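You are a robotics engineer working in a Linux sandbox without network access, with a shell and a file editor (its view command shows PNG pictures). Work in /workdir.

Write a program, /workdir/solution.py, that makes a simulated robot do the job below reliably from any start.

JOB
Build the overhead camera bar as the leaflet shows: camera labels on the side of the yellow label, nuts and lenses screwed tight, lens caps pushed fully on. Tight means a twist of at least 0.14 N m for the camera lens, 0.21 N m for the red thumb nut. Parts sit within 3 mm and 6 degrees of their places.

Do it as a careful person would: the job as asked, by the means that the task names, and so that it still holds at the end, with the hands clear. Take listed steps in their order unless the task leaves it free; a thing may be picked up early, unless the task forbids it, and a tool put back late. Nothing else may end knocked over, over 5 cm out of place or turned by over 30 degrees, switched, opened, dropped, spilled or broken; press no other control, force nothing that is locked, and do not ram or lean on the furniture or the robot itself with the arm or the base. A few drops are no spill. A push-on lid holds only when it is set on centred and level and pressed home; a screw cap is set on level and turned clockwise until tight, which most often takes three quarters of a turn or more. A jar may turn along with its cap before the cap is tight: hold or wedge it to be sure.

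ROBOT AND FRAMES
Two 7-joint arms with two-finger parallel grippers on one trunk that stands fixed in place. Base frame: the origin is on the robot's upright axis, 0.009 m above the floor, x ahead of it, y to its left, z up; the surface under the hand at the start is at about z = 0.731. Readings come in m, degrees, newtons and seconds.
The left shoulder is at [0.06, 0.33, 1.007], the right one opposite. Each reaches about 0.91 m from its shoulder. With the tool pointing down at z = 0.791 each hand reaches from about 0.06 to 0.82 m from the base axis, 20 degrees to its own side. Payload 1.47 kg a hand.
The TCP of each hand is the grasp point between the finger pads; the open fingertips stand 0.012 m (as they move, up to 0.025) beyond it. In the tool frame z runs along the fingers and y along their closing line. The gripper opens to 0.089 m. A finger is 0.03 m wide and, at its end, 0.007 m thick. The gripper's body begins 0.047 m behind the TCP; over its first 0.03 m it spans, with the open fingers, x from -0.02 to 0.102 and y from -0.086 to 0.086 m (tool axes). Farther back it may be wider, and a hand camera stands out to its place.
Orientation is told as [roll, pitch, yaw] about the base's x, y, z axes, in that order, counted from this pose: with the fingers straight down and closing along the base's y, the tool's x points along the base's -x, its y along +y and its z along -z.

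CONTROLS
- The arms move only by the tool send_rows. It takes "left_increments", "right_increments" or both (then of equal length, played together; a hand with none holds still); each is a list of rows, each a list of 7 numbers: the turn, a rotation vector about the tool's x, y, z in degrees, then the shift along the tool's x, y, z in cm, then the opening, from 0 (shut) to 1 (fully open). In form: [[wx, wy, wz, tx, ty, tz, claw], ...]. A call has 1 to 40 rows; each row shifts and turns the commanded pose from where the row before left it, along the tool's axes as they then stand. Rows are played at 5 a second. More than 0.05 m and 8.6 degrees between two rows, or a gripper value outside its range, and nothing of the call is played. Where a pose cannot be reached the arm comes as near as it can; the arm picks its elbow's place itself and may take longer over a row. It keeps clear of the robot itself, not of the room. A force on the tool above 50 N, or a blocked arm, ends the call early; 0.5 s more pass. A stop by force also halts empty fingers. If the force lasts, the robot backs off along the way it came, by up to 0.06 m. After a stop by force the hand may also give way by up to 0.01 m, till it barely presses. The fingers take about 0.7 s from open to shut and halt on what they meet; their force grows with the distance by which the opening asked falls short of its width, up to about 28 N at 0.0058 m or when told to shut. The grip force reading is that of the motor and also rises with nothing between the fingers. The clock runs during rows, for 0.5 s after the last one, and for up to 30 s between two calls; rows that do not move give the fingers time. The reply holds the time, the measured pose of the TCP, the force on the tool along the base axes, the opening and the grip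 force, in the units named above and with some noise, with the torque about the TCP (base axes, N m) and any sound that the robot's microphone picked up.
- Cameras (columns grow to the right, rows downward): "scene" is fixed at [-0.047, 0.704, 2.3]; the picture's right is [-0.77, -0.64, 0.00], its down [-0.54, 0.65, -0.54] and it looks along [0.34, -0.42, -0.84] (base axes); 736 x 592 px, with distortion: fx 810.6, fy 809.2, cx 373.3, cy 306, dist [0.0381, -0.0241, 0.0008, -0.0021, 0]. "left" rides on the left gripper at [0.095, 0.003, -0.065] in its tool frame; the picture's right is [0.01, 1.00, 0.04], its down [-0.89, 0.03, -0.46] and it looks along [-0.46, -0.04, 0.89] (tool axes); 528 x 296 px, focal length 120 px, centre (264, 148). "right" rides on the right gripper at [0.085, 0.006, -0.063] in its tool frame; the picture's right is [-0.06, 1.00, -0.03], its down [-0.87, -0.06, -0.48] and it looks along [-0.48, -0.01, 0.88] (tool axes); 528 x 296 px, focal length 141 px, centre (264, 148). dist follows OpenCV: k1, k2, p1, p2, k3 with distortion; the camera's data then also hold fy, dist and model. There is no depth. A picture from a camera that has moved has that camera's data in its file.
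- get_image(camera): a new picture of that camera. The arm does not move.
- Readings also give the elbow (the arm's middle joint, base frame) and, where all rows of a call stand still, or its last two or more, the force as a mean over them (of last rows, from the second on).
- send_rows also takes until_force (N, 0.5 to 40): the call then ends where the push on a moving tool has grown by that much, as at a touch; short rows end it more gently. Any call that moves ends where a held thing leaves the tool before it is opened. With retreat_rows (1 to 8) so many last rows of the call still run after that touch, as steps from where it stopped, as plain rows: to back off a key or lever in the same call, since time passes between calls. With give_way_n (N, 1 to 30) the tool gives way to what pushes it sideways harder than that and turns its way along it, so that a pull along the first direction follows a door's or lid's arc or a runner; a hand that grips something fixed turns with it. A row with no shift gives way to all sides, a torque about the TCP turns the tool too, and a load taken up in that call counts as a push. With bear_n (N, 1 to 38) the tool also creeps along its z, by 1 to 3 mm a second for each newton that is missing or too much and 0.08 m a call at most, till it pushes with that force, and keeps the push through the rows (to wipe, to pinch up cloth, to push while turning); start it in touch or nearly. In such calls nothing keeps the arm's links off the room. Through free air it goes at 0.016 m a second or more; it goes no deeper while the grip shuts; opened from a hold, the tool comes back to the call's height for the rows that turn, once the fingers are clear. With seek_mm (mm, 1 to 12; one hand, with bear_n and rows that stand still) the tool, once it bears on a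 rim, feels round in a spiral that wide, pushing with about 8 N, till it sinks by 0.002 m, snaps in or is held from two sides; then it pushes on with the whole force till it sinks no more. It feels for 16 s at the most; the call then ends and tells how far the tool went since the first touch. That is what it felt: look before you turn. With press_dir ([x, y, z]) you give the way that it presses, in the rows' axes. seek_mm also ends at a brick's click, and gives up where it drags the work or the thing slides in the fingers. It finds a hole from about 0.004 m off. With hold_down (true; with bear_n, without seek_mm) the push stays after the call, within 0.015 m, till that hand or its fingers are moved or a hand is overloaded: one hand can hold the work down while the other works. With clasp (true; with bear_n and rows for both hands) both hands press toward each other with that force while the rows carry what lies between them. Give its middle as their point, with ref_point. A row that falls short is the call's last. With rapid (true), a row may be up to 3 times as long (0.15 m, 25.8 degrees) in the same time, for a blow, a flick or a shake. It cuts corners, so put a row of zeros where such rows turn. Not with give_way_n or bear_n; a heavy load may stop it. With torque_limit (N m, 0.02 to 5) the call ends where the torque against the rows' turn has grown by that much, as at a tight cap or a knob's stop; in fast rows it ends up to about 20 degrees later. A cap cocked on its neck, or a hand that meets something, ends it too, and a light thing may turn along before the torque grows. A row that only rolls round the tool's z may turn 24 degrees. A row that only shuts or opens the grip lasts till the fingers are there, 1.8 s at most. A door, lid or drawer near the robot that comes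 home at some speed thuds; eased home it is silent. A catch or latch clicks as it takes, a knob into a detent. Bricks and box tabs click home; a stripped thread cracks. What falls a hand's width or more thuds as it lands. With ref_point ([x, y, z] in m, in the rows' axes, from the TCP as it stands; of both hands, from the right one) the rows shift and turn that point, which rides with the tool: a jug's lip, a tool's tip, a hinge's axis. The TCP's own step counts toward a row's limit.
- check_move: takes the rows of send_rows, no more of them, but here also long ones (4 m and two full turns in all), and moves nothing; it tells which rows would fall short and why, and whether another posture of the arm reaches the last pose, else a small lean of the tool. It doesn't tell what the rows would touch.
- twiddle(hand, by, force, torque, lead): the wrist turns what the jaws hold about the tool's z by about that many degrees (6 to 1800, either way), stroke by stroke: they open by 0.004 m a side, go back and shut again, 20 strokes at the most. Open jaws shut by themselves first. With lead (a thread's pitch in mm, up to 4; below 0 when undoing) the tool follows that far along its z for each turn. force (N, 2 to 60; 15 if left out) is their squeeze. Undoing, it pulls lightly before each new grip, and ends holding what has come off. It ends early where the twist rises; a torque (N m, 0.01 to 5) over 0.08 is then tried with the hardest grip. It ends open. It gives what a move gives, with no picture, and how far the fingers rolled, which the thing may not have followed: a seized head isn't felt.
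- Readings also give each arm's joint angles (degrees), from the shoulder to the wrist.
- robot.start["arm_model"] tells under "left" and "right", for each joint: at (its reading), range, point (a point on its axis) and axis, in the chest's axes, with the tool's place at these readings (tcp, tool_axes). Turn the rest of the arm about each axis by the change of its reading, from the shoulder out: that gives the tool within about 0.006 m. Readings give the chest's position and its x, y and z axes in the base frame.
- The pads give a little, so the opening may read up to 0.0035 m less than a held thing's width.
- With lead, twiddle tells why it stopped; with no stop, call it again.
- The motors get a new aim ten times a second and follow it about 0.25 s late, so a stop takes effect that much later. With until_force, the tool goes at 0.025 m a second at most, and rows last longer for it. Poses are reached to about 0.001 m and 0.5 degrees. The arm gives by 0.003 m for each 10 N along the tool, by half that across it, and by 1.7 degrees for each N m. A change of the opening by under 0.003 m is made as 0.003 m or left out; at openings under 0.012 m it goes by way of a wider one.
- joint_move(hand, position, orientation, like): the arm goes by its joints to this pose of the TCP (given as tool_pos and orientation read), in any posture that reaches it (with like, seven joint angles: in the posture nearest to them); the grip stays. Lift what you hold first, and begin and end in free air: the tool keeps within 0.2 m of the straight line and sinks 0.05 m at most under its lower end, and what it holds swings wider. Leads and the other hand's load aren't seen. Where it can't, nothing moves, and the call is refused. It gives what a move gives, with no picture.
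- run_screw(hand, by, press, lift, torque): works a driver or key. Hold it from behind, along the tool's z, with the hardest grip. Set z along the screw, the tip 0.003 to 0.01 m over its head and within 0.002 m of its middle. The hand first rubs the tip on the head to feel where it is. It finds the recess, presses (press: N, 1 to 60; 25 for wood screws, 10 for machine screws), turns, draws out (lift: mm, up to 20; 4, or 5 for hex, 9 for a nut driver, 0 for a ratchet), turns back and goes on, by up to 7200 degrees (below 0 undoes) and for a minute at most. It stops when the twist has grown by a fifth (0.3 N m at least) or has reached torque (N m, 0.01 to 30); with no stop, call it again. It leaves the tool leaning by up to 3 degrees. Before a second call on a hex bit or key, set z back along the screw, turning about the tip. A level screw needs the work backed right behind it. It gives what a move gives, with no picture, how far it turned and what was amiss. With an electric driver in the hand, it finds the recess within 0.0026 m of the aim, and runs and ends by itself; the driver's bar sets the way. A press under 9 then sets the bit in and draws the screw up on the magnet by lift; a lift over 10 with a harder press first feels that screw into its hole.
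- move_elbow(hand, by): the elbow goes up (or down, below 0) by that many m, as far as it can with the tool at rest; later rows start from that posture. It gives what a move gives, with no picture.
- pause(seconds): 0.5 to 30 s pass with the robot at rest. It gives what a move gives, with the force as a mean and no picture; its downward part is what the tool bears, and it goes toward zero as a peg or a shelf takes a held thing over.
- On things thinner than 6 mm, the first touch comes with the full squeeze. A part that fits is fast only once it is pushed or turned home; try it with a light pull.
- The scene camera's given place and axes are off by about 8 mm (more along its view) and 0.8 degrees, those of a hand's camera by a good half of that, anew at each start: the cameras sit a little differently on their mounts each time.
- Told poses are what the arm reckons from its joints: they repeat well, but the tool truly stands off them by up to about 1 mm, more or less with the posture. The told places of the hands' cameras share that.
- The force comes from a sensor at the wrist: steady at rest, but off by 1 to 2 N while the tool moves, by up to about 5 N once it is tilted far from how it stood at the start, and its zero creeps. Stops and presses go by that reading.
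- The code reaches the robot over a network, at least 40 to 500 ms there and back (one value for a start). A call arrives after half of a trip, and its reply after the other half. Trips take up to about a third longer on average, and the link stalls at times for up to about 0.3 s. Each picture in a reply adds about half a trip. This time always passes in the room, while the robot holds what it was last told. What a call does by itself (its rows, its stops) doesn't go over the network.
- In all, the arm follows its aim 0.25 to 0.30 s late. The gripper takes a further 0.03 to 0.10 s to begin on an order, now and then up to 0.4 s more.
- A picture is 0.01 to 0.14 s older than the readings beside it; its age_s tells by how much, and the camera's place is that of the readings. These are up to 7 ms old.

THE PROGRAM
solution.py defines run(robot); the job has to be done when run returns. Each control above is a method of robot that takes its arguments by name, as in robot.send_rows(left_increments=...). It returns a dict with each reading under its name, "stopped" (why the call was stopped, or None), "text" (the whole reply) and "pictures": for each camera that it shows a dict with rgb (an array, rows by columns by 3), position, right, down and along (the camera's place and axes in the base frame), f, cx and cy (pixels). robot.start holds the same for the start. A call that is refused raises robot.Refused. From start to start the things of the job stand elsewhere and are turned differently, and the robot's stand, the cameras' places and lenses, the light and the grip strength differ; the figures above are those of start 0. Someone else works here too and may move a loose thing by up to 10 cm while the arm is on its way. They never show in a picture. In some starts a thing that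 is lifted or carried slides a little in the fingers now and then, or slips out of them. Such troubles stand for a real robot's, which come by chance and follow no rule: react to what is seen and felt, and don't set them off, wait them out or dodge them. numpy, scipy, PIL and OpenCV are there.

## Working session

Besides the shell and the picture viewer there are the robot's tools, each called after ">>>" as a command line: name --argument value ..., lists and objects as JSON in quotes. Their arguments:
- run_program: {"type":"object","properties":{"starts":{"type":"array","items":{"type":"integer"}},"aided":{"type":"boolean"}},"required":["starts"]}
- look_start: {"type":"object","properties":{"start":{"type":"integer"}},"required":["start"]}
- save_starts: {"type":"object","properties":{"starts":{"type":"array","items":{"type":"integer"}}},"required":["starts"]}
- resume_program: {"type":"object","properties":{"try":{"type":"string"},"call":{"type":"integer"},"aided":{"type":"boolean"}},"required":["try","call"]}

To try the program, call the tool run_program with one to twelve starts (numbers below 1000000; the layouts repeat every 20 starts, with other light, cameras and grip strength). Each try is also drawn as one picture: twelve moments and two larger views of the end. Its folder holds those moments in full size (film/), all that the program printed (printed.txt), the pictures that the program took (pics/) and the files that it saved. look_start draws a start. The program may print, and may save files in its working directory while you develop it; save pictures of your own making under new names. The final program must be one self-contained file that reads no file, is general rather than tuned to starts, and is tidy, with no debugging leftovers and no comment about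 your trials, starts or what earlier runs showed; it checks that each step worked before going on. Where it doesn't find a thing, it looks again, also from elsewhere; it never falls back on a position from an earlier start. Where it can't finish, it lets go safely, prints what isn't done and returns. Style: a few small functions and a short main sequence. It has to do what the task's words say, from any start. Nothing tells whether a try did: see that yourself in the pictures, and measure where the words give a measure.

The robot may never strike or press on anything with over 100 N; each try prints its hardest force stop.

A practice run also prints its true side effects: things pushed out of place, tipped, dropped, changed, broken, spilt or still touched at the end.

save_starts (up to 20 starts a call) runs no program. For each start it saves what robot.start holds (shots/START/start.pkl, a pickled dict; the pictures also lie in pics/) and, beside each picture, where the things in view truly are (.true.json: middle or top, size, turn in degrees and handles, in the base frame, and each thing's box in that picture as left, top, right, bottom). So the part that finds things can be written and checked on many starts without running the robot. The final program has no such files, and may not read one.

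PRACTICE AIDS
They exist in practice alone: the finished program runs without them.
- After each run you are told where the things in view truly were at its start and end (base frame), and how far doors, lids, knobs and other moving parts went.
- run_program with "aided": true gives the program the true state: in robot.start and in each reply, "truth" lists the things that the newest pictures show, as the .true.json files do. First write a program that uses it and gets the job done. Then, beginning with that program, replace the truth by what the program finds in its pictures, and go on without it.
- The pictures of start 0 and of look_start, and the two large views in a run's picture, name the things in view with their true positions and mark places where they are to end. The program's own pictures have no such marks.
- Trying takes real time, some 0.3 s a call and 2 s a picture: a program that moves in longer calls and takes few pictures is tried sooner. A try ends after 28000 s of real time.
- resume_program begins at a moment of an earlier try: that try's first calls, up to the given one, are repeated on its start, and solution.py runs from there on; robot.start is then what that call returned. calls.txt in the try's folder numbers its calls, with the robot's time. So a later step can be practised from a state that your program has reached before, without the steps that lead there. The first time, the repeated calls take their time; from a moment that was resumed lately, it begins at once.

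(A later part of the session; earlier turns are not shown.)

```bash
cd /workdir && cat src/g_plan.py src/h_handle.py
```

```text
# ---------------------------------------------------------------- planning

@dataclass(frozen=True)
class Seat:
    """A part's place along the bar and the heights of its foot, in millimetres of the nominal size."""
    kind: str
    along: float
    entry: float  # where it first meets the work
    rest: float  # where it comes to rest
    home: float  # where it ends when fastened
    play: float = 3.5  # how much higher it may be felt to rest

    def part(self, bar, height=None):
        place = np.array([self.along, 0, height or self.rest]) * MM * bar.scale
        return Thing(self.kind, bar.pose @ shift(*place), bar.scale)

    def holds(self, thing, bar):
        wanted = self.part(bar)
        label_right = thing.kind != "camera" or thing.pose[:3, 1] @ wanted.pose[:3, 1] > 0.99
        return thing.upright and label_right and norm((thing.centre - wanted.centre) * [1, 1, 1.5]) < 3 * MM


@dataclass
class Grasp:
    arm: Arm
    pose: np.ndarray
    width: float
    opening: float
    tip_by: float


FINGERTIPS_OVER_FOOT = {"camera": 15, "spacer": 8, "plate": -5, "nut": 6, "lens": 18, "ring light": 3, "cap": 2.5}
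FINGER_PLAY = 0.014
PAD = np.mgrid[-15:16, 0:1, -30:1].reshape(3, -1).T * MM
TIPPING = [(60, -90), (-30, 90), (55, -90), (-35, 90)]
LEANS = (0, 15, -15, 25, -25, 35, 45, 55, 62)


def grasp_pose(thing, table, yaw, lean, tip_by=0):
    """Where the tool holds a thing with its pads centred on it, and the width there."""
    pose = tool_pose(0 * Z, yaw, lean)
    width = np.ptp(thing.points @ pose[:3, 1])
    pad = apply(pose, PAD + finger_length(width) * Z)
    over_foot = FINGERTIPS_OVER_FOOT[thing.kind] if thing.pose[2, 2] > 0.7 else 3
    height = max(thing.foot + (min(over_foot, 6) if lean else over_foot) * MM, table + 1.5 * MM) - pad[:, 2].min()
    point = -pad[pad[:, 2] + height < thing.centre[2] + thing.extent(Z)].mean(0) * LEVEL
    if tip_by:
        downward = -np.sign(tip_by) * turn(z=yaw)[:3, 0]
        point -= downward * max(((pad + point) @ downward).max() - thing.extent(downward) + 3.5 * MM, 0)
    return shift(*thing.centre * LEVEL + point + height * Z) @ pose, width


def grasps(bench, thing, stances, least_ease=0.15):
    """The grasps that can be made with the given leans and tippings, the easiest first.

    For far and tight places there are makeshift ones: at any yaw, with the very fingertips and with little play.
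    """
    axes = thing.pose[:3, :3].T
    across, period = Y, 15
    if thing.kind == "plate":
        across, period = axes[1], 180
    elif thing.kind == "camera" or thing.lying or thing.askew:
        across = axes[np.abs(axes[:, 2]).argmin()] if thing.kind == "camera" else np.cross(Z, axes[2])
        period = 180 if thing.askew else 90
    rated = []
    for (lean, tip_by), angle in itertools.product(stances, range(0, 360, 5)):
        yaw, makeshift = heading(across) + 90 + angle, angle % period > 0
        if makeshift and (lean < 35 or tip_by or thing.kind == "plate"):
            continue
        if tip_by and thing.lying and np.sign(tip_by) * turn(z=yaw)[:3, 0] @ axes[2] < 0.5:
            continue
        pose, width = grasp_pose(thing, bench.table, yaw, lean, tip_by)
        pose, opening = shift(*-4 * MM * makeshift * turn(z=yaw)[:3, 0]) @ pose, width + FINGER_PLAY / (1 + makeshift)
        worth = (1 - abs(lean) / 100) / (1 + abs(pose[:3, 1] @ axes[2]) + 2 * makeshift)
        rated += [(worth * bench.ease(arm, pose, opening, thing, margin=1 / (1 + makeshift)),
                   Grasp(arm, pose, width, opening, tip_by)) for arm in bench.arms]
    return [grasp for ease, grasp in sorted(rated, key=lambda entry: -entry[0]) if ease > least_ease]


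def destinations(bench, thing, grasp, options):
    """Those of the options, copies of a thing, to which a grasp can take it, the easiest first."""
    eases = [bench.ease(grasp.arm, option.pose @ inv(thing.pose) @ grasp.pose, grasp.opening, thing)
             for option in options]
    return [options[k] for k in np.argsort(eases)[::-1] if eases[k] > 0.15]


def seating_move(bench, thing, seat):
    """A grasp and a destination that take a thing straight to its seat, or None."""
    wanted = seat.part(bench.bar)
    options = [wanted.moved(wanted.pose @ turn(z=yaw))
               for yaw in range(0, 360, {"camera": 360, "plate": 180}.get(thing.kind, 15))]
    for grasp in grasps(bench, thing, [(lean, 0) for lean in (LEANS if thing.kind == "plate" else [0])]):
        for goal in destinations(bench, thing, grasp, options):
            return grasp, goal
    return None


def resting_places(bench, thing, grasp):
    """Copies of a thing, set down from a grasp on free spots of the table."""
    tipped = thing.turned(turn(*grasp.tip_by * grasp.pose[:3, 1] @ thing.pose[:3, :3]), bench.table).levelled()
    if thing.kind == "plate":
        on_rest = [thing.moved(bench.fixtures[-1].pose @ spin) for spin in QUARTERS[::2]]
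        yield from destinations(bench, thing, grasp, on_rest)
    centred = shift(*-tipped.centre * LEVEL) @ tipped.pose
    for spot in bench.free_spots:
        options = [thing.moved(shift(*spot * LEVEL) @ turn(z=yaw) @ centred) for yaw in range(0, 360, 20)]
        yield from [goal for goal in destinations(bench, thing, grasp, options)
                    if bench.room(goal.points, thing) > 0.03]


def tipping_move(bench, thing, seat):
    """A grasp and a destination on the table that turn a thing a quarter nearer to upright, or None."""
    for grasp in grasps(bench, thing, TIPPING):
        for goal in resting_places(bench, thing, grasp):
            if seating_move(bench, goal, seat) if goal.upright else grasps(bench, goal, TIPPING):
                return grasp, goal
    return None


def staging_move(bench, thing, seat):
    """A grasp and a destination on the table from which a thing can be taken further, or None."""
    if not thing.levelled().upright and (move := tipping_move(bench, thing, seat)):
        return move
    for grasp in grasps(bench, thing, [(lean, 0) for lean in LEANS], least_ease=0.005)[:8]:
        for goal in resting_places(bench, thing, grasp):
            if (seating_move if goal.upright else tipping_move)(bench, goal, seat):
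                return grasp, goal
    return None


# ---------------------------------------------------------------- handling

def approach(bench, arm, pose, thing, clearance):
    """Brings a hand close over a pose at a thing, and makes sure that the thing is still there."""
    bench.go_over(arm, pose)
    arm.move(shift(z=clearance) @ pose, 0.02)
    seen = thing.moved(thing.pose)
    judge(seen, [arm.look()], [other for other in bench.things if other is not thing])
    looked_again = norm(thing.centre - bench.last_alarm) < 1.5 * MM
    if (seen.score < RECOGNISED or norm(seen.centre - thing.centre) > 3 * MM) and not looked_again:
        bench.last_alarm = thing.centre
        raise Trouble(f"the {thing.kind} has moved")
    return seen


def reach_round(bench, grasp, thing):
    grasp.arm.claw = grasp.opening / FULL_OPENING
    approach(bench, grasp.arm, grasp.pose, thing, 0.04)
    if grasp.arm.lower(grasp.pose[2, 3], 4 * MM, 3) > 1.5 * MM:
        raise Trouble("the fingers met something")


def pick(bench, thing, grasp):
    arm = grasp.arm
    reach_round(bench, grasp, thing)
    arm.set_opening(0)
    if abs(arm.read("opening") + MM - grasp.width) > 3.5 * MM:
        release(arm)
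        raise Trouble(f"the grip missed the {thing.kind}")
    bench.loose.remove(thing)
    held = thing.moved(inv(arm.pose) @ thing.pose)
    arm.held = held.moved(shift(y=-held.centre[1]) @ held.pose)


def release(arm):
    arm.held = None
    arm.set_opening(arm.read("opening") + 0.01)


def look_in_hand(arm, held, doubts):
    """Takes a view and fits a held part to it; returns the view and the part, in the tool's frame."""
    view = arm.look()
    view.held.pose = view.tool @ held.pose
    judge(view.held, [view], [], doubts, slack=8)
    return view, replace(view.held, pose=inv(view.tool) @ view.held.pose)


def set_down(bench, arm, goal):
    pose = goal.pose @ inv(arm.held.pose)
    bench.go_over(arm, pose)
    arm.move(shift(z=0.025) @ pose, 0.02)
    arm.lower(pose[2, 3] - 3 * MM, 1.5 * MM, 2)
    if not arm.holding:
        raise Trouble(f"the {goal.kind} slipped out")
    release(arm)
    bench.loose.append(goal)


def insert(arm, entry, rest, play):
    """Feels the held part on to the work, which it meets with the tool at one height and rests on at the other."""
    unloaded = arm.read("force")
    for radius in np.array([1.5, 1.5, 2, 2.5, 3, 3]) * MM:
        if not arm.lower(max(min(entry, arm.aim[2, 3]) - 5 * MM, rest - 2 * MM), 0.6 * MM, 2):
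            arm.lower(rest - 2 * MM, 1.5 * MM, 3)
        if not arm.holding:
            break
        if arm.pose[2, 3] < rest + play:
            return
        arm.wiggle(radius)
        arm.play([shift(*np.clip(arm.read("force") - unloaded, -3, 3) * LEVEL * 0.4 * MM) @ arm.aim])
    raise Trouble(f"the {arm.held.kind} does not go on")


def put_in_seat(bench, arm, goal, seat):
    on_bar, depth = inv(bench.bar.pose) @ goal.pose, (seat.entry - seat.rest) * MM * bench.scale
    _, at_first = look_in_hand(arm, arm.held, FLAT)
    pose, views = goal.pose @ inv(arm.held.pose), []
    if goal.kind == "plate":
        bench.go_over(arm, max((pose @ shift(y=aside) for aside in (-0.08, 0.08)),
                               key=lambda beside: bench.ease(arm, at_height(beside, bench.table + CRUISE), 0)))
        views.append(arm.look())
    bench.go_over(arm, pose)
    for clearance in (0.015, 0.004):
        view, now = look_in_hand(arm, at_first, UP_AND_DOWN)
        views.append(view)
        if now.score < 0.5 * at_first.score:
            raise Trouble(f"the {goal.kind} has turned in the fingers")
        if judge(bench.bar, views, bench.things) < RECOGNISED:
            raise Trouble("the bar has moved")
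        goal.pose = bench.bar.pose @ on_bar
        pose = goal.pose @ inv(now.pose @ inv(at_first.pose) @ arm.held.pose)
        arm.move(at_height(pose, arm.aim[2, 3]))
        if arm.lower(pose[2, 3] + depth + clearance, 5 * MM, 4):
            raise Trouble(f"the {goal.kind} met something")
    insert(arm, pose[2, 3] + depth, pose[2, 3], seat.play * MM)
    release(arm)
    bench.loose.append(goal)


def free_hand(bench, thing, grasp):
    """After trouble on the way, sets the held thing down wherever it can be, or finds where it fell."""
    arm = grasp.arm
    for goal in 2 * [next(resting_places(bench, thing, grasp), thing), thing]:
        with contextlib.suppress(Trouble):
            if arm.holding:
                return set_down(bench, arm, goal)
    if arm.holding:
        arm.lower(bench.table, 4 * MM, 3)
    release(arm)
    bench.loose.append(thing.moved(shift(*(arm.pose[:3, 3] - thing.centre) * LEVEL) @ thing.pose))
    return bench.inspect(bench.loose[-1], may_have_fallen=True)


def carry(bench, thing, grasp, goal, seat=None):
    """Takes a thing to a seat or, with none given, to a place on the table; it never ends holding it."""
    arm = grasp.arm
    pick(bench, thing, grasp)
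    try:
        if seat:
            put_in_seat(bench, arm, goal, seat)
        else:
            set_down(bench, arm, goal)
    except Trouble:
        free_hand(bench, thing, grasp)
        raise
```

```bash
cd /workdir && cat src/f_bench.py src/z_main.py; diff -r src tmp/src_027
```

```text
# ---------------------------------------------------------------- the workplace

CRUISE = 0.16
RECOGNISED, CERTAIN = 0.17, 0.27
REST_HEIGHT = 0.011


class Bench:
    """What is known of the table and the things on it, and how the arms get about over them."""

    def __init__(self, robot, seats):
        self.arms = [Arm(robot, "left"), Arm(robot, "right")]
        self.parked = set()
        self.open_seats = list(seats)
        self.survey_offsets = itertools.cycle((0, 0.05, -0.05))
        self.table, self.scale = TABLE_GUESS, 1.0
        self.bar, self.loose, self.fixtures, self.free_spots = None, [], [], []
        self.last_alarm = np.zeros(3)

    @property
    def things(self):
        return [self.bar] * bool(self.bar) + self.loose + self.fixtures

    def model(self, kind):
        return Thing(kind, shift(z=self.table), self.scale)

    def room(self, points, *but):
        """The distance from the points to the nearest thing."""
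        low, high = points.min(0), points.max(0)
        return min([thing.distance(points) for thing in self.things if thing not in but
                    and norm(np.clip(thing.centre, low, high) - thing.centre) < norm(thing.shape.bounds.half) + 0.06]
                   + [0.06])

    def ease(self, arm, pose, opening, *but, margin=1.0):
        """How well an arm can stand at a pose: 0 if it cannot, up to 1 with room and joint travel to spare."""
        angles = arm.joints(pose, margin)
        if not angles or not arm.joints(at_height(pose, self.table + CRUISE), margin):
            return 0.0
        points = apply(pose, hand_points(round(opening / 2 / MM)))
        room = self.room(points, *but) if points[:, 2].min() > self.table else 0.0
        return np.clip(room / 0.015, 0, 1) * (1 - (angles[6] / 200) ** 2) * min(angles[5] / 40, 1)

    def is_free(self, arm, pose):
        points = hand_points(round(arm.claw * FULL_OPENING / 2 / MM))
        if arm.held:
            points = np.vstack([points, arm.held.points])
        return arm.joints(pose, margin=0.25) and self.room(apply(pose, points)) > 0

    def lift(self, arm):
        if arm.aim[2, 3] < self.table + CRUISE - 0.01:
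            arm.move(at_height(arm.aim, self.table + CRUISE), 0.02)

    def withdraw(self, arm, pose):
        """Lifts a hand after it has pressed or screwed, which leaves its commanded pose unknown."""
        arm.play(arm.way(arm.aim, at_height(arm.aim, self.table + CRUISE), 0.01))
        arm.swing(at_height(pose, self.table + CRUISE))

    def park(self, arm):
        if arm not in self.parked:
            self.lift(arm)
            arm.move(arm.drawn_in(at_height(arm.aim, 1.0)))
            arm.swing(tool_pose([0.3, arm.side * 0.62, 1.02], arm.side * 50))
            self.parked.add(arm)

    def go_over(self, arm, goal):
        """Takes a hand to the cruising height over a pose, with the other arm out of its way."""
        self.park(self.arms[arm is self.arms[0]])
        self.parked.discard(arm)
        self.lift(arm)
        goal = at_height(goal, self.table + CRUISE)
        for stops in ([goal], [arm.drawn_in(goal), goal], [arm.drawn_in(arm.aim), arm.drawn_in(goal), goal]):
            if all(self.is_free(arm, pose) for leg in zip([arm.aim] + stops, stops) for pose in arm.way(*leg)[1:]):
                break
        else:
            raise Trouble("there is no free way")
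        for stop in stops:
            arm.move(stop)
            if abs(arm.read("joint angles")[2]) > 28:
                with contextlib.suppress(Trouble):
                    arm.swing(stop)

    def view_of(self, arm, point, stands):
        """A list with a view of a point from the first stand, a camera's spot and yaw, that will do, if any."""
        for (spot, yaw), lean in itertools.product(stands, (0, 15, 30)):
            pose = tool_pose(spot * LEVEL + (self.table + CRUISE) * Z, yaw, lean)
            pose = shift(*(spot - (pose @ arm.mount)[:3, 3]) * LEVEL) @ pose
            right, down, ahead = apply(inv(pose @ arm.mount), point)
            if abs(right) < 1.2 * ahead and -0.7 < down / ahead < 0.25 and self.ease(arm, pose, FULL_OPENING) > 0.3:
                self.go_over(arm, pose)
                return [arm.look()]
        return []

    def look_round(self, thing):
        """Views of a thing from three sides, one of them that of its label."""
        arm = min(self.arms, key=lambda arm: norm(thing.centre - arm.shoulder) + 0.15 * (arm in self.parked))
        views, outward = [], heading(thing.centre - arm.shoulder)
        sides = sorted(wrap(heading(-thing.pose[:, 1]) + np.array([0, 120, 240]) - outward))
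        for side in sides[::1 if arm.yaw(arm.aim) < outward else -1]:
            stands = [(thing.centre + away * turn(z=outward + aside)[:3, 0], outward + aside - twist)
                      for aside in wrap(side + np.array([0, 25, -25, 50, -50, 75, -75])) for away in (0.16, 0.12)
                      for twist in np.clip(aside, -80, 80) * np.array([0.6, 1, 0])]
            views += self.view_of(arm, thing.centre, stands)
        return views

    def inspect(self, thing, may_have_fallen=False):
        """Looks closely at a thing to learn how it lies; if it is gone, looks nearby, and then all over."""
        others = [other for other in self.things if other is not thing]
        for _ in range(3):
            views, expected = self.look_round(thing), thing.centre
            found = [best_way_round(thing, views, others, tumbled=may_have_fallen or thing.kind == "lens")]
            if views and (found[0].score < CERTAIN or thing.kind in ("bar", "plate") or may_have_fallen):
                found += self.search(thing, 1, views, others, may_have_fallen) + self.search_bar(thing.kind, views)
            best = max(found, key=lambda option: option.score * (norm(option.centre - expected) < 0.16))
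            if best.score < RECOGNISED:
                break
            thing.pose, thing.score = best.pose, best.score
            if self.bar.distance(thing.centre) < 0.03:
                fit(self.bar, views, self.things)
            if norm(thing.centre - expected) < 0.03:
                return
        self.survey()
        raise Trouble(f"the {thing.kind} was not where it should be")

    def survey(self):
        """Looks over the whole table, from new places each time, for the bar and the parts that are still loose."""
        views, offset = [], next(self.survey_offsets)
        for arm in sorted(self.arms, key=lambda arm: arm in self.parked):
            for row, (x, twist) in enumerate(((0.36, 130), (0.5, 70), (0.77, 0), (0.64, -70))):
                for y in (0.07, 0.23, 0.39, 0.55, 0.68)[::1 if row % 2 else -1]:
                    spot = np.array([x, arm.side * y + offset, self.table])
                    yaws = heading(spot - arm.shoulder) + arm.side * twist * np.array([1, 0.5, 0])
                    views += self.view_of(arm, spot + 0.07 * X * (twist == 0), [(spot, yaw) for yaw in yaws])
        if not self.fixtures:
            self.calibrate(views)
        self.recognise(views)

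    def calibrate(self, views):
        """Measures the size of the kit, the cameras' seats and the table's height, and finds what stands fixed."""
        def easily_seen(slack):
            return [thing for kind in ("camera", "cap", "nut", "ring light")
                    for thing in find(self.model(kind), self.missing(kind), views, [], slack=slack)]

        if len(things := easily_seen(slack=7)) < 4:
            raise Trouble("the kit is not to be seen")
        adjust(things, views, self.arms)
        self.scale, self.free_spots = things[0].scale, Plan(views, self.table).free_spots()
        self.touch_table()
        self.bar = self.find_one(self.model("bar"), views)
        adjust([self.bar] + easily_seen(slack=3), views, self.arms)
        self.scale = self.bar.scale
        plate = self.find_one(self.model("plate"), views)
        leaflet = find_leaflet(views, self.table)
        self.fixtures = [leaflet, replace(leaflet, kind="leaflet stand"), replace(plate, kind="plate rest")]

    def touch_table(self):
        """Feels for the table top: the pictures tell only how high the cameras are over it."""
        arm = min(self.arms, key=lambda arm: arm in self.parked)
        pose = tool_pose(self.free_spots[0] + finger_length(0) * Z, heading(self.free_spots[0] - arm.shoulder))
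        arm.claw = 0.0
        self.go_over(arm, pose)
        arm.move(shift(z=0.04) @ pose)
        if not arm.lower(pose[2, 3] - 0.04, MM, 2.5):
            raise Trouble("the table is not to be felt")
        error = arm.pose[2, 3] - pose[2, 3]
        self.lift(arm)
        self.table += error
        for each in self.arms:
            each.mount_error = inv(each.mount) @ shift(z=-error) @ each.mount @ each.mount_error

    def missing(self, kind):
        return sum(seat.kind == kind for seat in self.open_seats)

    def search(self, like, count, views, others, may_have_fallen=False):
        """So many things like a given one: lying in the usual way or, failing that, in any other."""
        others, found = [other for other in others if other.kind != "plate rest"], []
        for tumbled in (False, like.kind != "bar"):
            if sum(thing.score > CERTAIN for thing in found) < count or may_have_fallen:
                model = like.moved(shift(z=self.table + REST_HEIGHT * (like.kind == "plate" and not tumbled)))
                found = distinct(found + find(model, count, views, others, tumbled), count)
        return found

    def search_bar(self, kind, views):
        """What looks like the part that is due and lies on the bar, in its seat or in any other way."""
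        seat, others = self.open_seats[0], [thing for thing in self.things if thing.kind != kind]
        if kind != seat.kind:
            return []
        found = [best_way_round(seat.part(self.bar, height), views, others) for height in (seat.rest, seat.entry)]
        for height in {20, 55, seat.entry}:
            model = Thing(kind, shift(z=seat.part(self.bar, height).foot), self.scale)
            found += find(model, 2, best_views(views, self.bar, 8), others, tumbled=True)
        for thing in found:
            settle(thing, best_views(views, thing, 6), others)
        return [thing for thing in found if self.bar.distance(thing.points) < 3 * MM and thing.overlap(self.bar) < 0.2]

    def find_one(self, like, views):
        found = self.search(like, 1, views, self.fixtures)
        if not found or found[0].score < RECOGNISED:
            raise Trouble(f"the {like.kind} is not to be seen")
        return found[0]

    def recognise(self, views):
        self.bar, self.loose = self.find_one(self.bar, views), []
        for kind in ("plate", "camera", "cap", "nut", "lens", "ring light", "spacer"):
            found = self.search(self.model(kind), self.missing(kind), views, self.things)
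            found += self.search_bar(kind, views)
            self.loose += [thing for thing in distinct(found, self.missing(kind)) if thing.score > RECOGNISED]

    def add_to_bar(self, seat):
        part = seat.part(self.bar)
        place = np.array([seat.along, 0, seat.home]) * MM
        self.bar.shape = Shape(*self.bar.shape.solids, *(replace(solid, centre=solid.centre + place)
                                                         for solid in part.shape.solids if solid.half.max() > 2 * MM))
        self.loose = [thing for thing in self.loose if norm(thing.centre - part.centre) > 0.015]
        self.open_seats.remove(seat)


# ---------------------------------------------------------------- the job

SEATS = [Seat(kind, along, *heights) for kind, places, *heights in (
    ("camera", POCKETS, 20, 14, 14, 1.7),
    ("spacer", STUDS, 71.5, 20, 20),
    ("plate", [0], 71.5, 50, 50),
    ("nut", STUDS, 71.5, 60.7, 55),
    ("lens", POCKETS, 58, 56.9, 54),
    ("ring light", POCKETS, 94, 55, 55),
    ("cap", POCKETS, 94, 85, 85)) for along in places]
THREADS = {"nut": (1.0, 0.28), "lens": (0.8, 0.21)}  # lead in mm, torque in N m
CAP_FORCE = 36


def place(bench, seat):
    """Brings a part to its seat, by way of the table if need be, and makes sure that it sits there."""
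    parts = [thing for thing in bench.loose if thing.kind == seat.kind]
    thing = min(parts, key=lambda part: norm(part.centre - seat.part(bench.bar).centre), default=None)
    for _ in range(7 if thing else 0):
        bench.inspect(thing)
        if seat.holds(thing, bench.bar):
            return thing
        seating = thing.upright and seating_move(bench, thing, seat)
        if not (move := seating or staging_move(bench, thing, seat)):
            break
        grasp, goal = move
        carry(bench, thing, grasp, goal, seating and seat)
        thing = goal
    bench.survey()
    raise Trouble(f"no {seat.kind} can be brought to its place")


def grasp_at(bench, part):
    for grasp in grasps(bench, part, [(0, 0)], least_ease=0.005):
        return grasp
    raise Trouble(f"the {part.kind} is out of reach")


def screw_tight(bench, seat, part):
    """Screws a part down; tells whether it came tight after about the turns that its thread has."""
    grasp, (lead, torque) = grasp_at(bench, part), THREADS[seat.kind]
    arm, thread = grasp.arm, 360 * (seat.rest - seat.home) / lead
    reach_round(bench, grasp, bench.bar)
    rolled, stopped = 0, None
    while not stopped and rolled < 2 * thread:
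        stopped = arm.call("twiddle", hand=arm.name, by=1440, lead=lead, torque=torque)
        rolled += arm.reply["fingers rolled"]
    tight = "torque asked for" in (stopped or "") and rolled > thread / 2
    for _ in range(0 if tight or not stopped else int(rolled / 900) + 1):
        if arm.call("twiddle", hand=arm.name, by=-1080, lead=-lead, torque=2 * torque):
            release(arm)
            break
    bench.withdraw(arm, grasp.pose)
    return tight


def press_home(bench, cap):
    """Presses a cap down with the shut fingers; tells whether it is fully on."""
    grasp = grasp_at(bench, cap)
    arm, on_top = grasp.arm, cap.centre[2] + cap.extent(Z) + finger_length(0)
    arm.claw = 0.0
    approach(bench, arm, at_height(grasp.pose, on_top), bench.bar, 0.012)
    arm.lower(on_top - 3 * MM, MM, 3)
    arm.play([arm.aim] * 15, bear_n=CAP_FORCE, give_way_n=3)
    gap = arm.pose[2, 3] - on_top
    bench.withdraw(arm, grasp.pose)
    return abs(gap) < 2.5 * MM


def mount(bench, seat):
    """Puts a part in its seat and fastens it; one that won't fasten is taken off again."""
    part, fast = place(bench, seat), True
    if seat.kind in THREADS:
        fast = screw_tight(bench, seat, part)
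    elif seat.kind == "cap":
        fast = press_home(bench, part)
    if not fast:
        if move := staging_move(bench, part, seat):
            carry(bench, part, *move)
        raise Trouble(f"the {seat.kind} does not come tight")
    bench.add_to_bar(seat)


def insist(bench, step, *arguments):
    """Does a step; after any trouble it looks afresh at the bar, or at the whole table, and tries again."""
    for attempt in range(8):
        try:
            return step(bench, *arguments)
        except Trouble as trouble:
            print(f"{trouble}; trying again")
        with contextlib.suppress(Trouble):
            if bench.fixtures:
                if attempt % 3 == 2:
                    bench.survey()
                bench.inspect(bench.bar)
    return step(bench, *arguments)


def run(robot):
    bench = Bench(robot, SEATS)
    try:
        insist(bench, Bench.survey)
        insist(bench, Bench.inspect, bench.bar)
        for seat in SEATS:
            insist(bench, mount, seat)
    except Trouble as trouble:
        print(f"stopped: {trouble}")
        print("not done:", ", ".join(seat.kind for seat in bench.open_seats))
    for arm in 2 * bench.arms:
        with contextlib.suppress(Trouble):
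            bench.park(arm)
diff -r src/b_arm.py tmp/src_027/b_arm.py
90c90
<             if norm(chain[-1][:3, 3] - self.aim[:3, 3]) > 8 * MM and first + 40 >= len(poses):
---
>             if norm(chain[-1][:3, 3] - self.aim[:3, 3]) > 0.012 and first + 40 >= len(poses):
diff -r src/c_shapes.py tmp/src_027/c_shapes.py
119c119
<     "plate rest": Shape(*(box(PALE, 20, 50, -11, 0, x=x) for x in STUDS)),
---
>     "plate rest": Shape(*(box(PALE, 30, 70, -11, 0, x=x) for x in (-65, 65))),
diff -r src/g_plan.py tmp/src_027/g_plan.py
53c53
< def grasps(bench, thing, stances, least_ease=0.15):
---
> def grasps(bench, thing, stances):
77c77
<     return [grasp for ease, grasp in sorted(rated, key=lambda entry: -entry[0]) if ease > least_ease]
---
>     return [grasp for ease, grasp in sorted(rated, key=lambda entry: -entry[0]) if ease > 0.01]
84c84
<     return [options[k] for k in np.argsort(eases)[::-1] if eases[k] > 0.15]
---
>     return [options[k] for k in np.argsort(eases)[::-1] if eases[k] > 0.1]
124c124
<     for grasp in grasps(bench, thing, [(lean, 0) for lean in LEANS], least_ease=0.005)[:8]:
---
>     for grasp in grasps(bench, thing, [(lean, 0) for lean in LEANS])[:8]:
diff -r src/z_main.py tmp/src_027/z_main.py
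34c34
<     for grasp in grasps(bench, part, [(0, 0)], least_ease=0.005):
---
>     for grasp in grasps(bench, part, [(0, 0)]):
```

```bash
cd /workdir && cat src/d_view.py src/e_find.py
```

```text
# ---------------------------------------------------------------- measuring in pictures

TABLE_GUESS = 0.74
CORNERS = np.array(list(itertools.product((-1, 1), repeat=3)))


def sample(image, pixels):
    flat = np.float32(pixels).reshape(len(pixels), -1, 2)
    values = cv2.remap(image, flat, None, cv2.INTER_LINEAR, borderMode=cv2.BORDER_REPLICATE)
    return values.reshape(pixels.shape[:-1] + image.shape[2:])


def likeness(seen, colour):
    """How alike two colours are, from 0 to 1; a shadow counts for less than a change of hue."""
    gap = np.log((seen + 0.1) / np.add(colour, 0.1))
    return np.exp(-(gap.mean(-1) / 0.7) ** 2 - gap.var(-1) / 0.25 ** 2)


class View:
    """A picture from a hand camera."""

    def __init__(self, arm, picture, opening):
        self.arm, self.told = arm, camera_pose(picture)
        self.tool = self.told @ inv(arm.mount)
        self.held = arm.held and arm.held.moved(self.tool @ arm.held.pose)
        self.focal, self.middle = picture["f"], np.array([picture["cx"], picture["cy"]]) - 0.5
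        self.rgb = cv2.GaussianBlur(np.float32(picture["rgb"]), (0, 0), 0.7)
        hand = np.zeros(self.rgb.shape[:2], np.uint8)
        for solid in hand_shape(round(opening / 2 / MM)).solids:
            pixels = self.project(apply(self.tool, solid.centre + CORNERS * solid.half))
            cv2.fillConvexPoly(hand, cv2.convexHull(np.int32(pixels.round())), 1)
        self.clear = ndimage.binary_erosion(hand == 0, iterations=2 if arm.calibrated else 8)
        tabletop = np.mgrid[0.38:0.77:0.01, -0.4:0.4:0.01, 0:1].reshape(3, -1).T + TABLE_GUESS * Z
        tabletop = tabletop[self.shows(tabletop) & (norm(tabletop - self.eye, axis=1) < 0.4)]
        if len(tabletop) > 300:
            arm.white = np.percentile(sample(self.rgb, self.project(tabletop)), 65, axis=0)
        self.white = np.float32(arm.white)

    @property
    def pose(self):
        return self.told @ self.arm.mount_error

    @property
    def eye(self):
        return self.pose[:3, 3]

    def project(self, points):
        local = apply(inv(self.pose), points)
        return local[..., :2] / np.maximum(local[..., 2:], 5 * MM) * self.focal + self.middle

    def colours(self, points):
        return sample(self.rgb, self.project(points)) / self.white

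    def shows(self, points, things=()):
        """Whether each point is in the picture, and behind neither the gripper nor the things."""
        pixels = np.clip(self.project(points).round(), 0, np.array(self.clear.shape[::-1]) - 1).astype(int)
        shown = self.clear[pixels[..., 1], pixels[..., 0]]
        for thing in things:
            shown[shown] = ~thing.hides(points[shown], self.eye)
        return shown

    def blockers(self, thing, others):
        """The thing itself and those of the others that may stand before it."""
        sight = np.linspace(thing.centre, self.eye, 20)
        return {thing} | {other for other in (*others, self.held) if other and norm(sight - other.centre, axis=1).min()
                          < norm(thing.shape.bounds.half) + norm(other.shape.bounds.half)}

    def compare(self, thing, others):
        """The area in pixels over which a thing has its proper colours, and the area that it should show."""
        points, normals, colours = thing.shape.skin
        points, normals = apply(thing.frame, points), normals @ thing.pose[:3, :3].T
        areas = (normals * (self.eye - points)).sum(1) * self.focal ** 2 / norm(self.eye - points, axis=1) ** 3
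        shown = areas > 0
        shown[shown] = self.shows(points[shown], self.blockers(thing, others))
        lit = colours * (0.55 + 0.45 * np.maximum(unit(normals)[:, 2:], 0))
        return areas * shown @ likeness(self.colours(points), lit), areas @ shown

    def contrast(self, pixels, normals):
        """The change of colour across each pixel, as a share of the brightness there."""
        ahead, behind = sample(self.rgb, pixels + 0.7 * normals), sample(self.rgb, pixels - 0.7 * normals)
        return norm(ahead - behind, axis=-1), norm(ahead + behind, axis=-1) / 2 + 40

    def edges(self, thing, others=()):
        """The points of a thing's edges that should show, their pixels and their normals in the picture."""
        points, directions = thing.edges(self.eye)
        shown = self.shows(apply(thing.frame, points), self.blockers(thing, others))
        points, directions = points[shown], directions[shown]
        pixels = self.project(apply(thing.frame, points))
        along = unit(self.project(apply(thing.frame, points + 1e-4 * directions)) - pixels)
        return points, pixels, along[:, ::-1] * [1, -1]

    def match(self, thing, others=(), slack=0):
        """Finds a thing's edges, which may lie some pixels (slack) from where they are expected."""
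        points, pixels, normals = self.edges(thing, others)
        if len(points) < 20:
            return None
        if slack:
            shifts = np.mgrid[-slack:slack + 1, -slack:slack + 1].reshape(2, -1).T
            change, level = self.contrast(pixels[:, None] + shifts, normals[:, None])
            pixels = pixels + shifts[np.tanh(change / level / 0.2).mean(0).argmax()]
        steps = np.arange(-2.5, 2.6, 0.25)
        change, level = self.contrast(pixels[:, None] + steps[:, None] * normals[:, None], normals[:, None])
        change /= level.mean(1, keepdims=True)
        peaks = (change == ndimage.maximum_filter1d(change, 3)) & (np.abs(steps) < 2.5)
        best = (change * peaks * np.exp(-steps ** 2 / 6)).argmax(1)
        strength = (change * peaks)[np.arange(len(best)), best]
        crest = np.maximum(change - 0.7 * strength[:, None], 1e-9) * (np.abs(steps - steps[best, None]) < 1.3)
        offsets = crest @ steps / crest.sum(1)
        return Match(self, thing, points, pixels + offsets[:, None] * normals, normals, np.tanh(strength / 0.1) ** 2)


@dataclass
class Match:
    """Where a view shows points of a thing's edges."""
    view: View
    thing: Thing
    points: np.ndarray
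    pixels: np.ndarray
    normals: np.ndarray
    weights: np.ndarray

    def misses(self):
        return ((self.pixels - self.view.project(apply(self.thing.frame, self.points))) * self.normals).sum(1)

    def quality(self):
        return np.mean(self.weights * np.exp(-self.misses() ** 2))

    def slopes(self):
        """How the edges shift in the picture as the thing moves, as it grows, and as the camera moves."""
        world = apply(self.thing.frame, self.points)
        local = apply(inv(self.view.pose), world)
        pull = np.c_[self.normals, -(self.normals * local[:, :2]).sum(1) / local[:, 2]] * self.view.focal / local[:, 2:]
        push, lever = pull @ self.view.pose[:3, :3].T, world - self.thing.pose[:3, 3]
        return (np.c_[push, np.radians(np.cross(lever, push))], (push * lever).sum(1),
                -np.c_[pull, np.radians(np.cross(local, pull))])


def robust_step(slopes, matches, doubts, tolerance):
    """The change of the unknowns, each within about its doubt, that best removes the misses."""
    misses = np.concatenate([match.misses() for match in matches])
    weights = np.concatenate([match.weights for match in matches]) / (1 + (misses / tolerance) ** 2) ** 2
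    scaled = np.vstack(slopes) * doubts
    return doubts * np.linalg.solve(scaled.T * weights @ scaled + np.eye(len(doubts)), scaled.T * weights @ misses)


def nudged(pose, step):
    return shift(*pose[:3, 3] + step[:3]) @ turn(*step[3:]) @ shift(*-pose[:3, 3]) @ pose


FLAT, UP_AND_DOWN, FREE = np.array([[0.01, 0.01, 0, 0, 0, 5], [0, 0, 0.01, 0, 0, 0], [0.01] * 3 + [5] * 3])


def fit(thing, views, others=(), doubts=FLAT, slack=4):
    """Moves a thing to where the views show it; returns how well its edges then fit, from 0 to 1."""
    for search in (slack, 0, 0):
        matches = [match for view in views if (match := view.match(thing, others, search))]
        if not matches:
            return 0.0
        for tolerance in (2 + search, 1.5, 0.8, 0.8):
            step = robust_step([match.slopes()[0] for match in matches], matches, doubts, tolerance)
            thing.pose = nudged(thing.pose, step)
    return np.average([match.quality() for match in matches], weights=[len(match.points) for match in matches])


def adjust(things, views, arms):
    """Fits the things, their common size and the cameras' seats on the hands to all views at once."""
    doubts = np.r_[0.05, ([0.005] * 3 + [0.5] * 3) * 2, np.tile(FLAT, len(things))]
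    for search in (7, 3, 0, 0, 0):
        matches = [match for view in views for thing in things
                   if norm((thing.centre - view.eye)[:2]) < 0.25 and (match := view.match(thing, things, search))]
        for tolerance in (2 + search, 1.5 + search / 2, 1.5, 0.8):
            slopes = []
            for match in matches:
                block = np.zeros((len(match.points), len(doubts)))
                of_arm, of_thing = 1 + 6 * arms.index(match.view.arm), 13 + 6 * things.index(match.thing)
                block[:, of_thing:of_thing + 6], block[:, 0], block[:, of_arm:of_arm + 6] = match.slopes()
                slopes.append(block)
            step = robust_step(slopes, matches, doubts, tolerance)
            for arm, part in zip(arms, step[1:13].reshape(2, 6)):
                arm.mount_error = arm.mount_error @ shift(*part[:3]) @ turn(*part[3:])
            for thing, part in zip(things, step[13:].reshape(-1, 6)):
                thing.pose = nudged(thing.pose, part)
                thing.scale *= 1 + step[0]
    for arm in arms:
        arm.calibrated = True


# ---------------------------------------------------------------- finding things

CELL = 0.002
UPRIGHT, LYING, FLIPPED = np.eye(4), turn(y=-90), turn(y=180)
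QUARTERS = [turn(z=90 * k) for k in range(4)]
SQUARE = ("bar", "plate", "camera")


def best_views(views, thing, count):
    points = thing.points[::7]
    worth = [view.shows(points) @ norm(points - view.eye, axis=1) ** -2 for view in views]
    return [views[k] for k in np.argsort(worth)[::-1][:count] if worth[k] > 0]


def judge(thing, views, others, doubts=FLAT, slack=3):
    """Fits a thing to the views and notes how well its edges and colours then agree with them, from 0 to 1."""
    edges = fit(thing, views[:4], others, doubts, slack)
    alike, area = np.sum([view.compare(thing, others) for view in views[:6]] + [(0, 1)], axis=0)
    thing.score = edges * alike / area * (0.9 if thing.pose[2, 2] < -0.7 else 1)
    return thing.score


def novelty(thing, views, others):
    """1 for a thing with edges of its own, down to 0 if the other things account for them all."""
    new, total = 0.0, 1.0
    for view in views[:4]:
        if match := view.match(thing, others):
            known = [view.edges(other, others)[1:] for other in view.blockers(thing, others) - {thing}]
            same = [(cdist(match.pixels, pixels) < 2) & (np.abs(match.normals @ normals.T) > 0.8)
                    for pixels, normals in known]
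            new += np.sum(match.weights * ~np.any([pairs.any(1) for pairs in same], axis=0))
            total += match.weights.sum()
    return min(new / total / 0.7, 1)


def label_tint(thing, views, others):
    """Above 0 if a thing is warmer in tint where its label should be than its body, which is paler at a slant."""
    body, label = thing.shape.solids[:2]
    spots = list(itertools.product((-0.8, -0.7, -0.6, 0.6, 0.7, 0.8), [-1], (-0.5, 0, 0.5)))
    points = apply(thing.frame, label.centre + label.half * spots)
    tints, weights = [0.0], [10.0]
    for view in views:
        red, _, blue = np.log((view.colours(points) + 0.02) / body.colour).T
        facing = np.clip(unit(points - view.eye) @ thing.pose[:3, 1] - 0.15, 0, 0.45)
        tints.extend(red - blue - (0.4 if thing.kind == "bar" else 1.1 - facing))
        weights.extend(facing * view.shows(points, view.blockers(thing, others)) / norm(points - view.eye, axis=1) ** 2)
    return np.average(tints, weights=weights)


def top_pattern(thing, views, others):
    """Above 0 if the top of a ring light shows its twelve lamps, or if that of a cap is plain."""
    angles = np.arange(48) * np.pi / 24
    body, signs, weights = thing.shape.solids[0], [0.0], [10.0]
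    circle = np.c_[np.cos(angles), np.sin(angles), 0 * angles] * (0.65 if thing.kind == "cap" else 0.81)
    points = apply(thing.frame, body.centre + body.half * (circle + Z))
    for view in views:
        shown, sight = view.shows(points, view.blockers(thing, others)), view.eye - thing.centre
        if shown.mean() > 0.4 and unit(sight) @ thing.pose[:3, 2] > 0.2:
            shades = np.log(view.colours(points[shown]).mean(1) + 0.02)
            lamps = abs(np.mean((shades - shades.mean()) * np.exp(12j * angles[shown])))
            signs.append(np.clip(1 - shades.std() / 0.08 if thing.kind == "cap" else lamps / 0.008 - 1, -1, 1))
            weights.append(norm(sight) ** -2)
    return np.average(signs, weights=weights)


# For some things: the turns that keep their outline, and the sign that tells which of them is right.
LOOKALIKES = {"bar": (QUARTERS[::2], label_tint), "camera": (QUARTERS, label_tint),
              "ring light": ([UPRIGHT, FLIPPED], top_pattern), "cap": ([UPRIGHT, FLIPPED], top_pattern)}


def best_way_round(thing, views, others, tumbled=False, slack=3):
    """Of the ways in which a thing can lie with about the same outline, the one that fits the views best."""
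    views, floor = best_views(views, thing, 12), thing.foot
    alike, sign = LOOKALIKES.get(thing.kind, ([UPRIGHT], None))
    turns = alike
    if tumbled and thing.kind == "camera":
        turns = [tip @ spin for spin in turns for tip in [UPRIGHT, FLIPPED] + [side @ LYING for side in turns]]
    elif thing.lying and thing.kind not in SQUARE:
        turns = [turn(*thing.pose[2, :3] * angle) for angle in range(0, 360, 45)]
    elif tumbled and thing.kind in ("nut", "lens"):
        turns = [UPRIGHT, FLIPPED]
    best = max((thing.turned(rotation, floor) for rotation in turns),
               key=lambda option: judge(option, views, others, slack=slack))
    score = best.score
    if sign:
        options = [best.turned(rotation, floor) for rotation in alike]
        best = max(options, key=lambda option: sign(option, views, others) + 0.1 * (option is options[0]))
        judge(best, views, others, slack=slack)
    best.score = max(score, best.score) * novelty(best, views, others)
    return best


class Plan:
    """The table from above, put together from views, sharp for what lies at a given height."""

    def __init__(self, views, height, others=()):
        eyes = np.array([view.eye[:2] for view in views])
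        (x0, y0), (x1, y1) = eyes.min(0) - 0.26, eyes.max(0) + 0.26
        self.points = np.mgrid[x0:x1:CELL, y0:y1:CELL, 0:1][..., 0].transpose(1, 2, 0) + height * Z
        screens = [other for other in others if other.kind == "leaflet"]
        total = np.full(self.points.shape[:2], 0.01)
        colours, grain = np.zeros(self.points.shape), np.zeros(total.shape, complex)
        for view, (row, column) in zip(views, np.int32((eyes - (x0, y0)) / CELL)):
            near = np.s_[max(row - 130, 0):row + 130, max(column - 130, 0):column + 130]
            points = self.points[near]
            weight = view.shows(points, screens) * (view.eye[2] - height) ** 6 / norm(points - view.eye, axis=-1) ** 8
            seen = view.colours(points)
            ahead, aside = np.gradient(np.log(seen + 0.2), axis=(0, 1))
            squared = ((ahead + 1j * aside) ** 2).mean(-1)
            grain[near] += weight * squared / (np.abs(squared) + 0.05 ** 2)
            colours[near] += weight[..., None] * seen
            total[near] += weight
        # The grain tells how sharp an edge is and, by twice its angle, which way it runs.
        self.colours, self.grain = colours / total[..., None], ndimage.gaussian_filter(grain / total, 0.7)
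        tint = np.log(ndimage.gaussian_filter(self.colours, (1, 1, 0)) + 0.02)
        self.bare = (tint.std(-1) < 0.04) & (np.abs(tint.mean(-1)) < 0.65) & (np.abs(self.grain) < 0.3)

    def table(self):
        """The cells that the large patches of bare table enclose."""
        patches = ndimage.label(ndimage.minimum_filter(self.bare, 7))[0]
        cells = np.argwhere((np.bincount(patches.ravel())[patches] * CELL ** 2 > 0.03) & (patches > 0))
        inside = np.zeros(patches.shape, np.uint8)
        return cv2.fillConvexPoly(inside, cv2.convexHull(np.int32(cells[:, ::-1])), 1) > 0 if len(cells) else True

    def free_spots(self):
        """Places with bare table all round them, those that are handiest for both arms first."""
        free = (ndimage.uniform_filter(np.float32(self.bare), 60) > 0.97) & ndimage.minimum_filter(self.bare, 25)
        spots = self.points[::25, ::25][free[::25, ::25]]
        return sorted((spot for spot in spots if spot[0] > 0.32), key=lambda spot: norm(spot[:2] - (0.42, 0)))[:25]

    def mean_over(self, image, points, weights=1.0):
        """At each cell, the mean of the weighted image over the points, counted from that cell."""
        cells = np.int32(np.round(points[:, :2] / CELL))
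        reach = np.abs(cells).max(0)
        kernel = np.zeros(2 * reach + 1, np.float32)
        np.add.at(kernel, tuple((cells + reach).T), weights / len(points))
        return cv2.filter2D(np.float32(image), -1, kernel, borderType=cv2.BORDER_CONSTANT)

    def candidates(self, model, yaws, others):
        """Copies of a model, which stands at the origin, in the places that look most like it."""
        points, directions = model.edges(10 * Z)
        points, directions = apply(model.frame, points), directions @ model.pose[:3, :3].T
        shown = np.flatnonzero(~model.hides(points, 10 * Z) & (np.abs(points[:, 2] - self.points[0, 0, 2]) < 0.012))
        shown = shown[np.unique(np.round(points[shown, :2] / CELL), axis=0, return_index=True)[1]]
        points, grain = points[shown], -(unit(directions[shown, :2]) @ [1, 1j]) ** 2
        skin, shares, colours = model.top_view()
        alike = likeness(self.colours, np.average(colours, axis=0, weights=shares))
        best, best_yaw = np.zeros(alike.shape), np.zeros(alike.shape)
        for yaw in yaws:
            outline, turned = apply(turn(z=yaw), points), grain * np.exp(2j * np.radians(yaw))
            score = (0.1 + self.mean_over(self.grain.real, outline, turned.real)
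                     + self.mean_over(self.grain.imag, outline, turned.imag))
            score *= self.mean_over(alike, apply(turn(z=yaw), skin), shares / shares.mean())
            best, best_yaw = np.maximum(best, score), np.where(score > best, yaw, best_yaw)
        within = model.kind == "printed caps" or self.table()
        peaks = np.argwhere((best == ndimage.maximum_filter(best, 15)) & (best > 0.04) & within)
        for row, column in sorted(peaks, key=lambda cell: -best[tuple(cell)]):
            plumb = self.points[row, column] + np.linspace(-0.02, 0.02, 9)[:, None] * Z
            guess = model.moved(shift(*plumb[0] * LEVEL) @ turn(z=best_yaw[row, column]) @ model.pose)
            if all(guess.overlap(other) < 0.2 if other.kind == "bar" else other.distance(plumb) > 4 * MM
                   for other in others):
                yield guess


def distinct(things, count):
    """So many of the best fitting things, no two of them in one place."""
    kept = []
    for thing in sorted(things, key=lambda option: -option.score):
        if all(norm(thing.centre - other.centre) > 0.018 for other in kept):
            kept.append(thing)
    return kept[:count]


def find(model, count, views, others, tumbled=False, slack=3):
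    """So many things that are most like a model, which rests upright at the origin as they should."""
    rests = [LYING] if model.kind == "lens" else [UPRIGHT]
    if tumbled and model.kind not in SQUARE:
        rests = [UPRIGHT, LYING]
    guesses = []
    for rest in (model.turned(rotation, model.pose[2, 3]) for rotation in rests):
        yaws = range(0, 180, 2) if rest.extent(X) > 0.1 else range(0, 180 if rest.lying else 90, 15)
        skin, shares, _ = rest.top_view()
        height = rest.centre[2] if rest.lying else np.average(skin[:, 2], weights=shares)
        guesses += itertools.islice(Plan(views, height, others).candidates(rest, yaws, others), count + 2)
    found = [best_way_round(guess, views, others, tumbled, slack) for guess in guesses]
    return distinct([thing for thing in found if all(thing.overlap(other) < 0.2 for other in others)], count)


def settle(thing, views, others):
    """Fits a thing at any height and slant; the more of it is hidden, the less its score counts."""
    for slack in (3, 0):
        judge(thing, views, others, FREE, slack)
    shown, whole = (sum(view.compare(thing, screens)[1] for view in views) for screens in (others, []))
    thing.score *= shown / (whole + 1) * novelty(thing, views, others)
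    level = thing.levelled()
    if np.abs(level.points - thing.points)[:, 2].max() < 1.5 * MM:
        thing.pose = level.pose


def find_leaflet(views, table):
    """The leaflet, which leans back on a stand, by the caps in its two pictures of the finished bar."""
    def best(options):
        return max(options, key=lambda option: judge(option, best_views(views, option, 6), []), default=model)

    model = Thing("printed caps", shift(z=table) @ turn(y=-62))
    guesses = itertools.islice(Plan(views, model.centre[2]).candidates(model, range(-30, 31, 3), []), 5)
    caps = best(guess.resized(scale) for guess in guesses for scale in (0.94, 1, 1.06))
    caps = best(replace(caps.resized(scale), kind="all printed caps") for scale in np.arange(0.9, 1.11, 0.01))
    if caps.score < 0.05:
        raise Trouble("the leaflet is not to be seen")
    return replace(caps, kind="leaflet")
```

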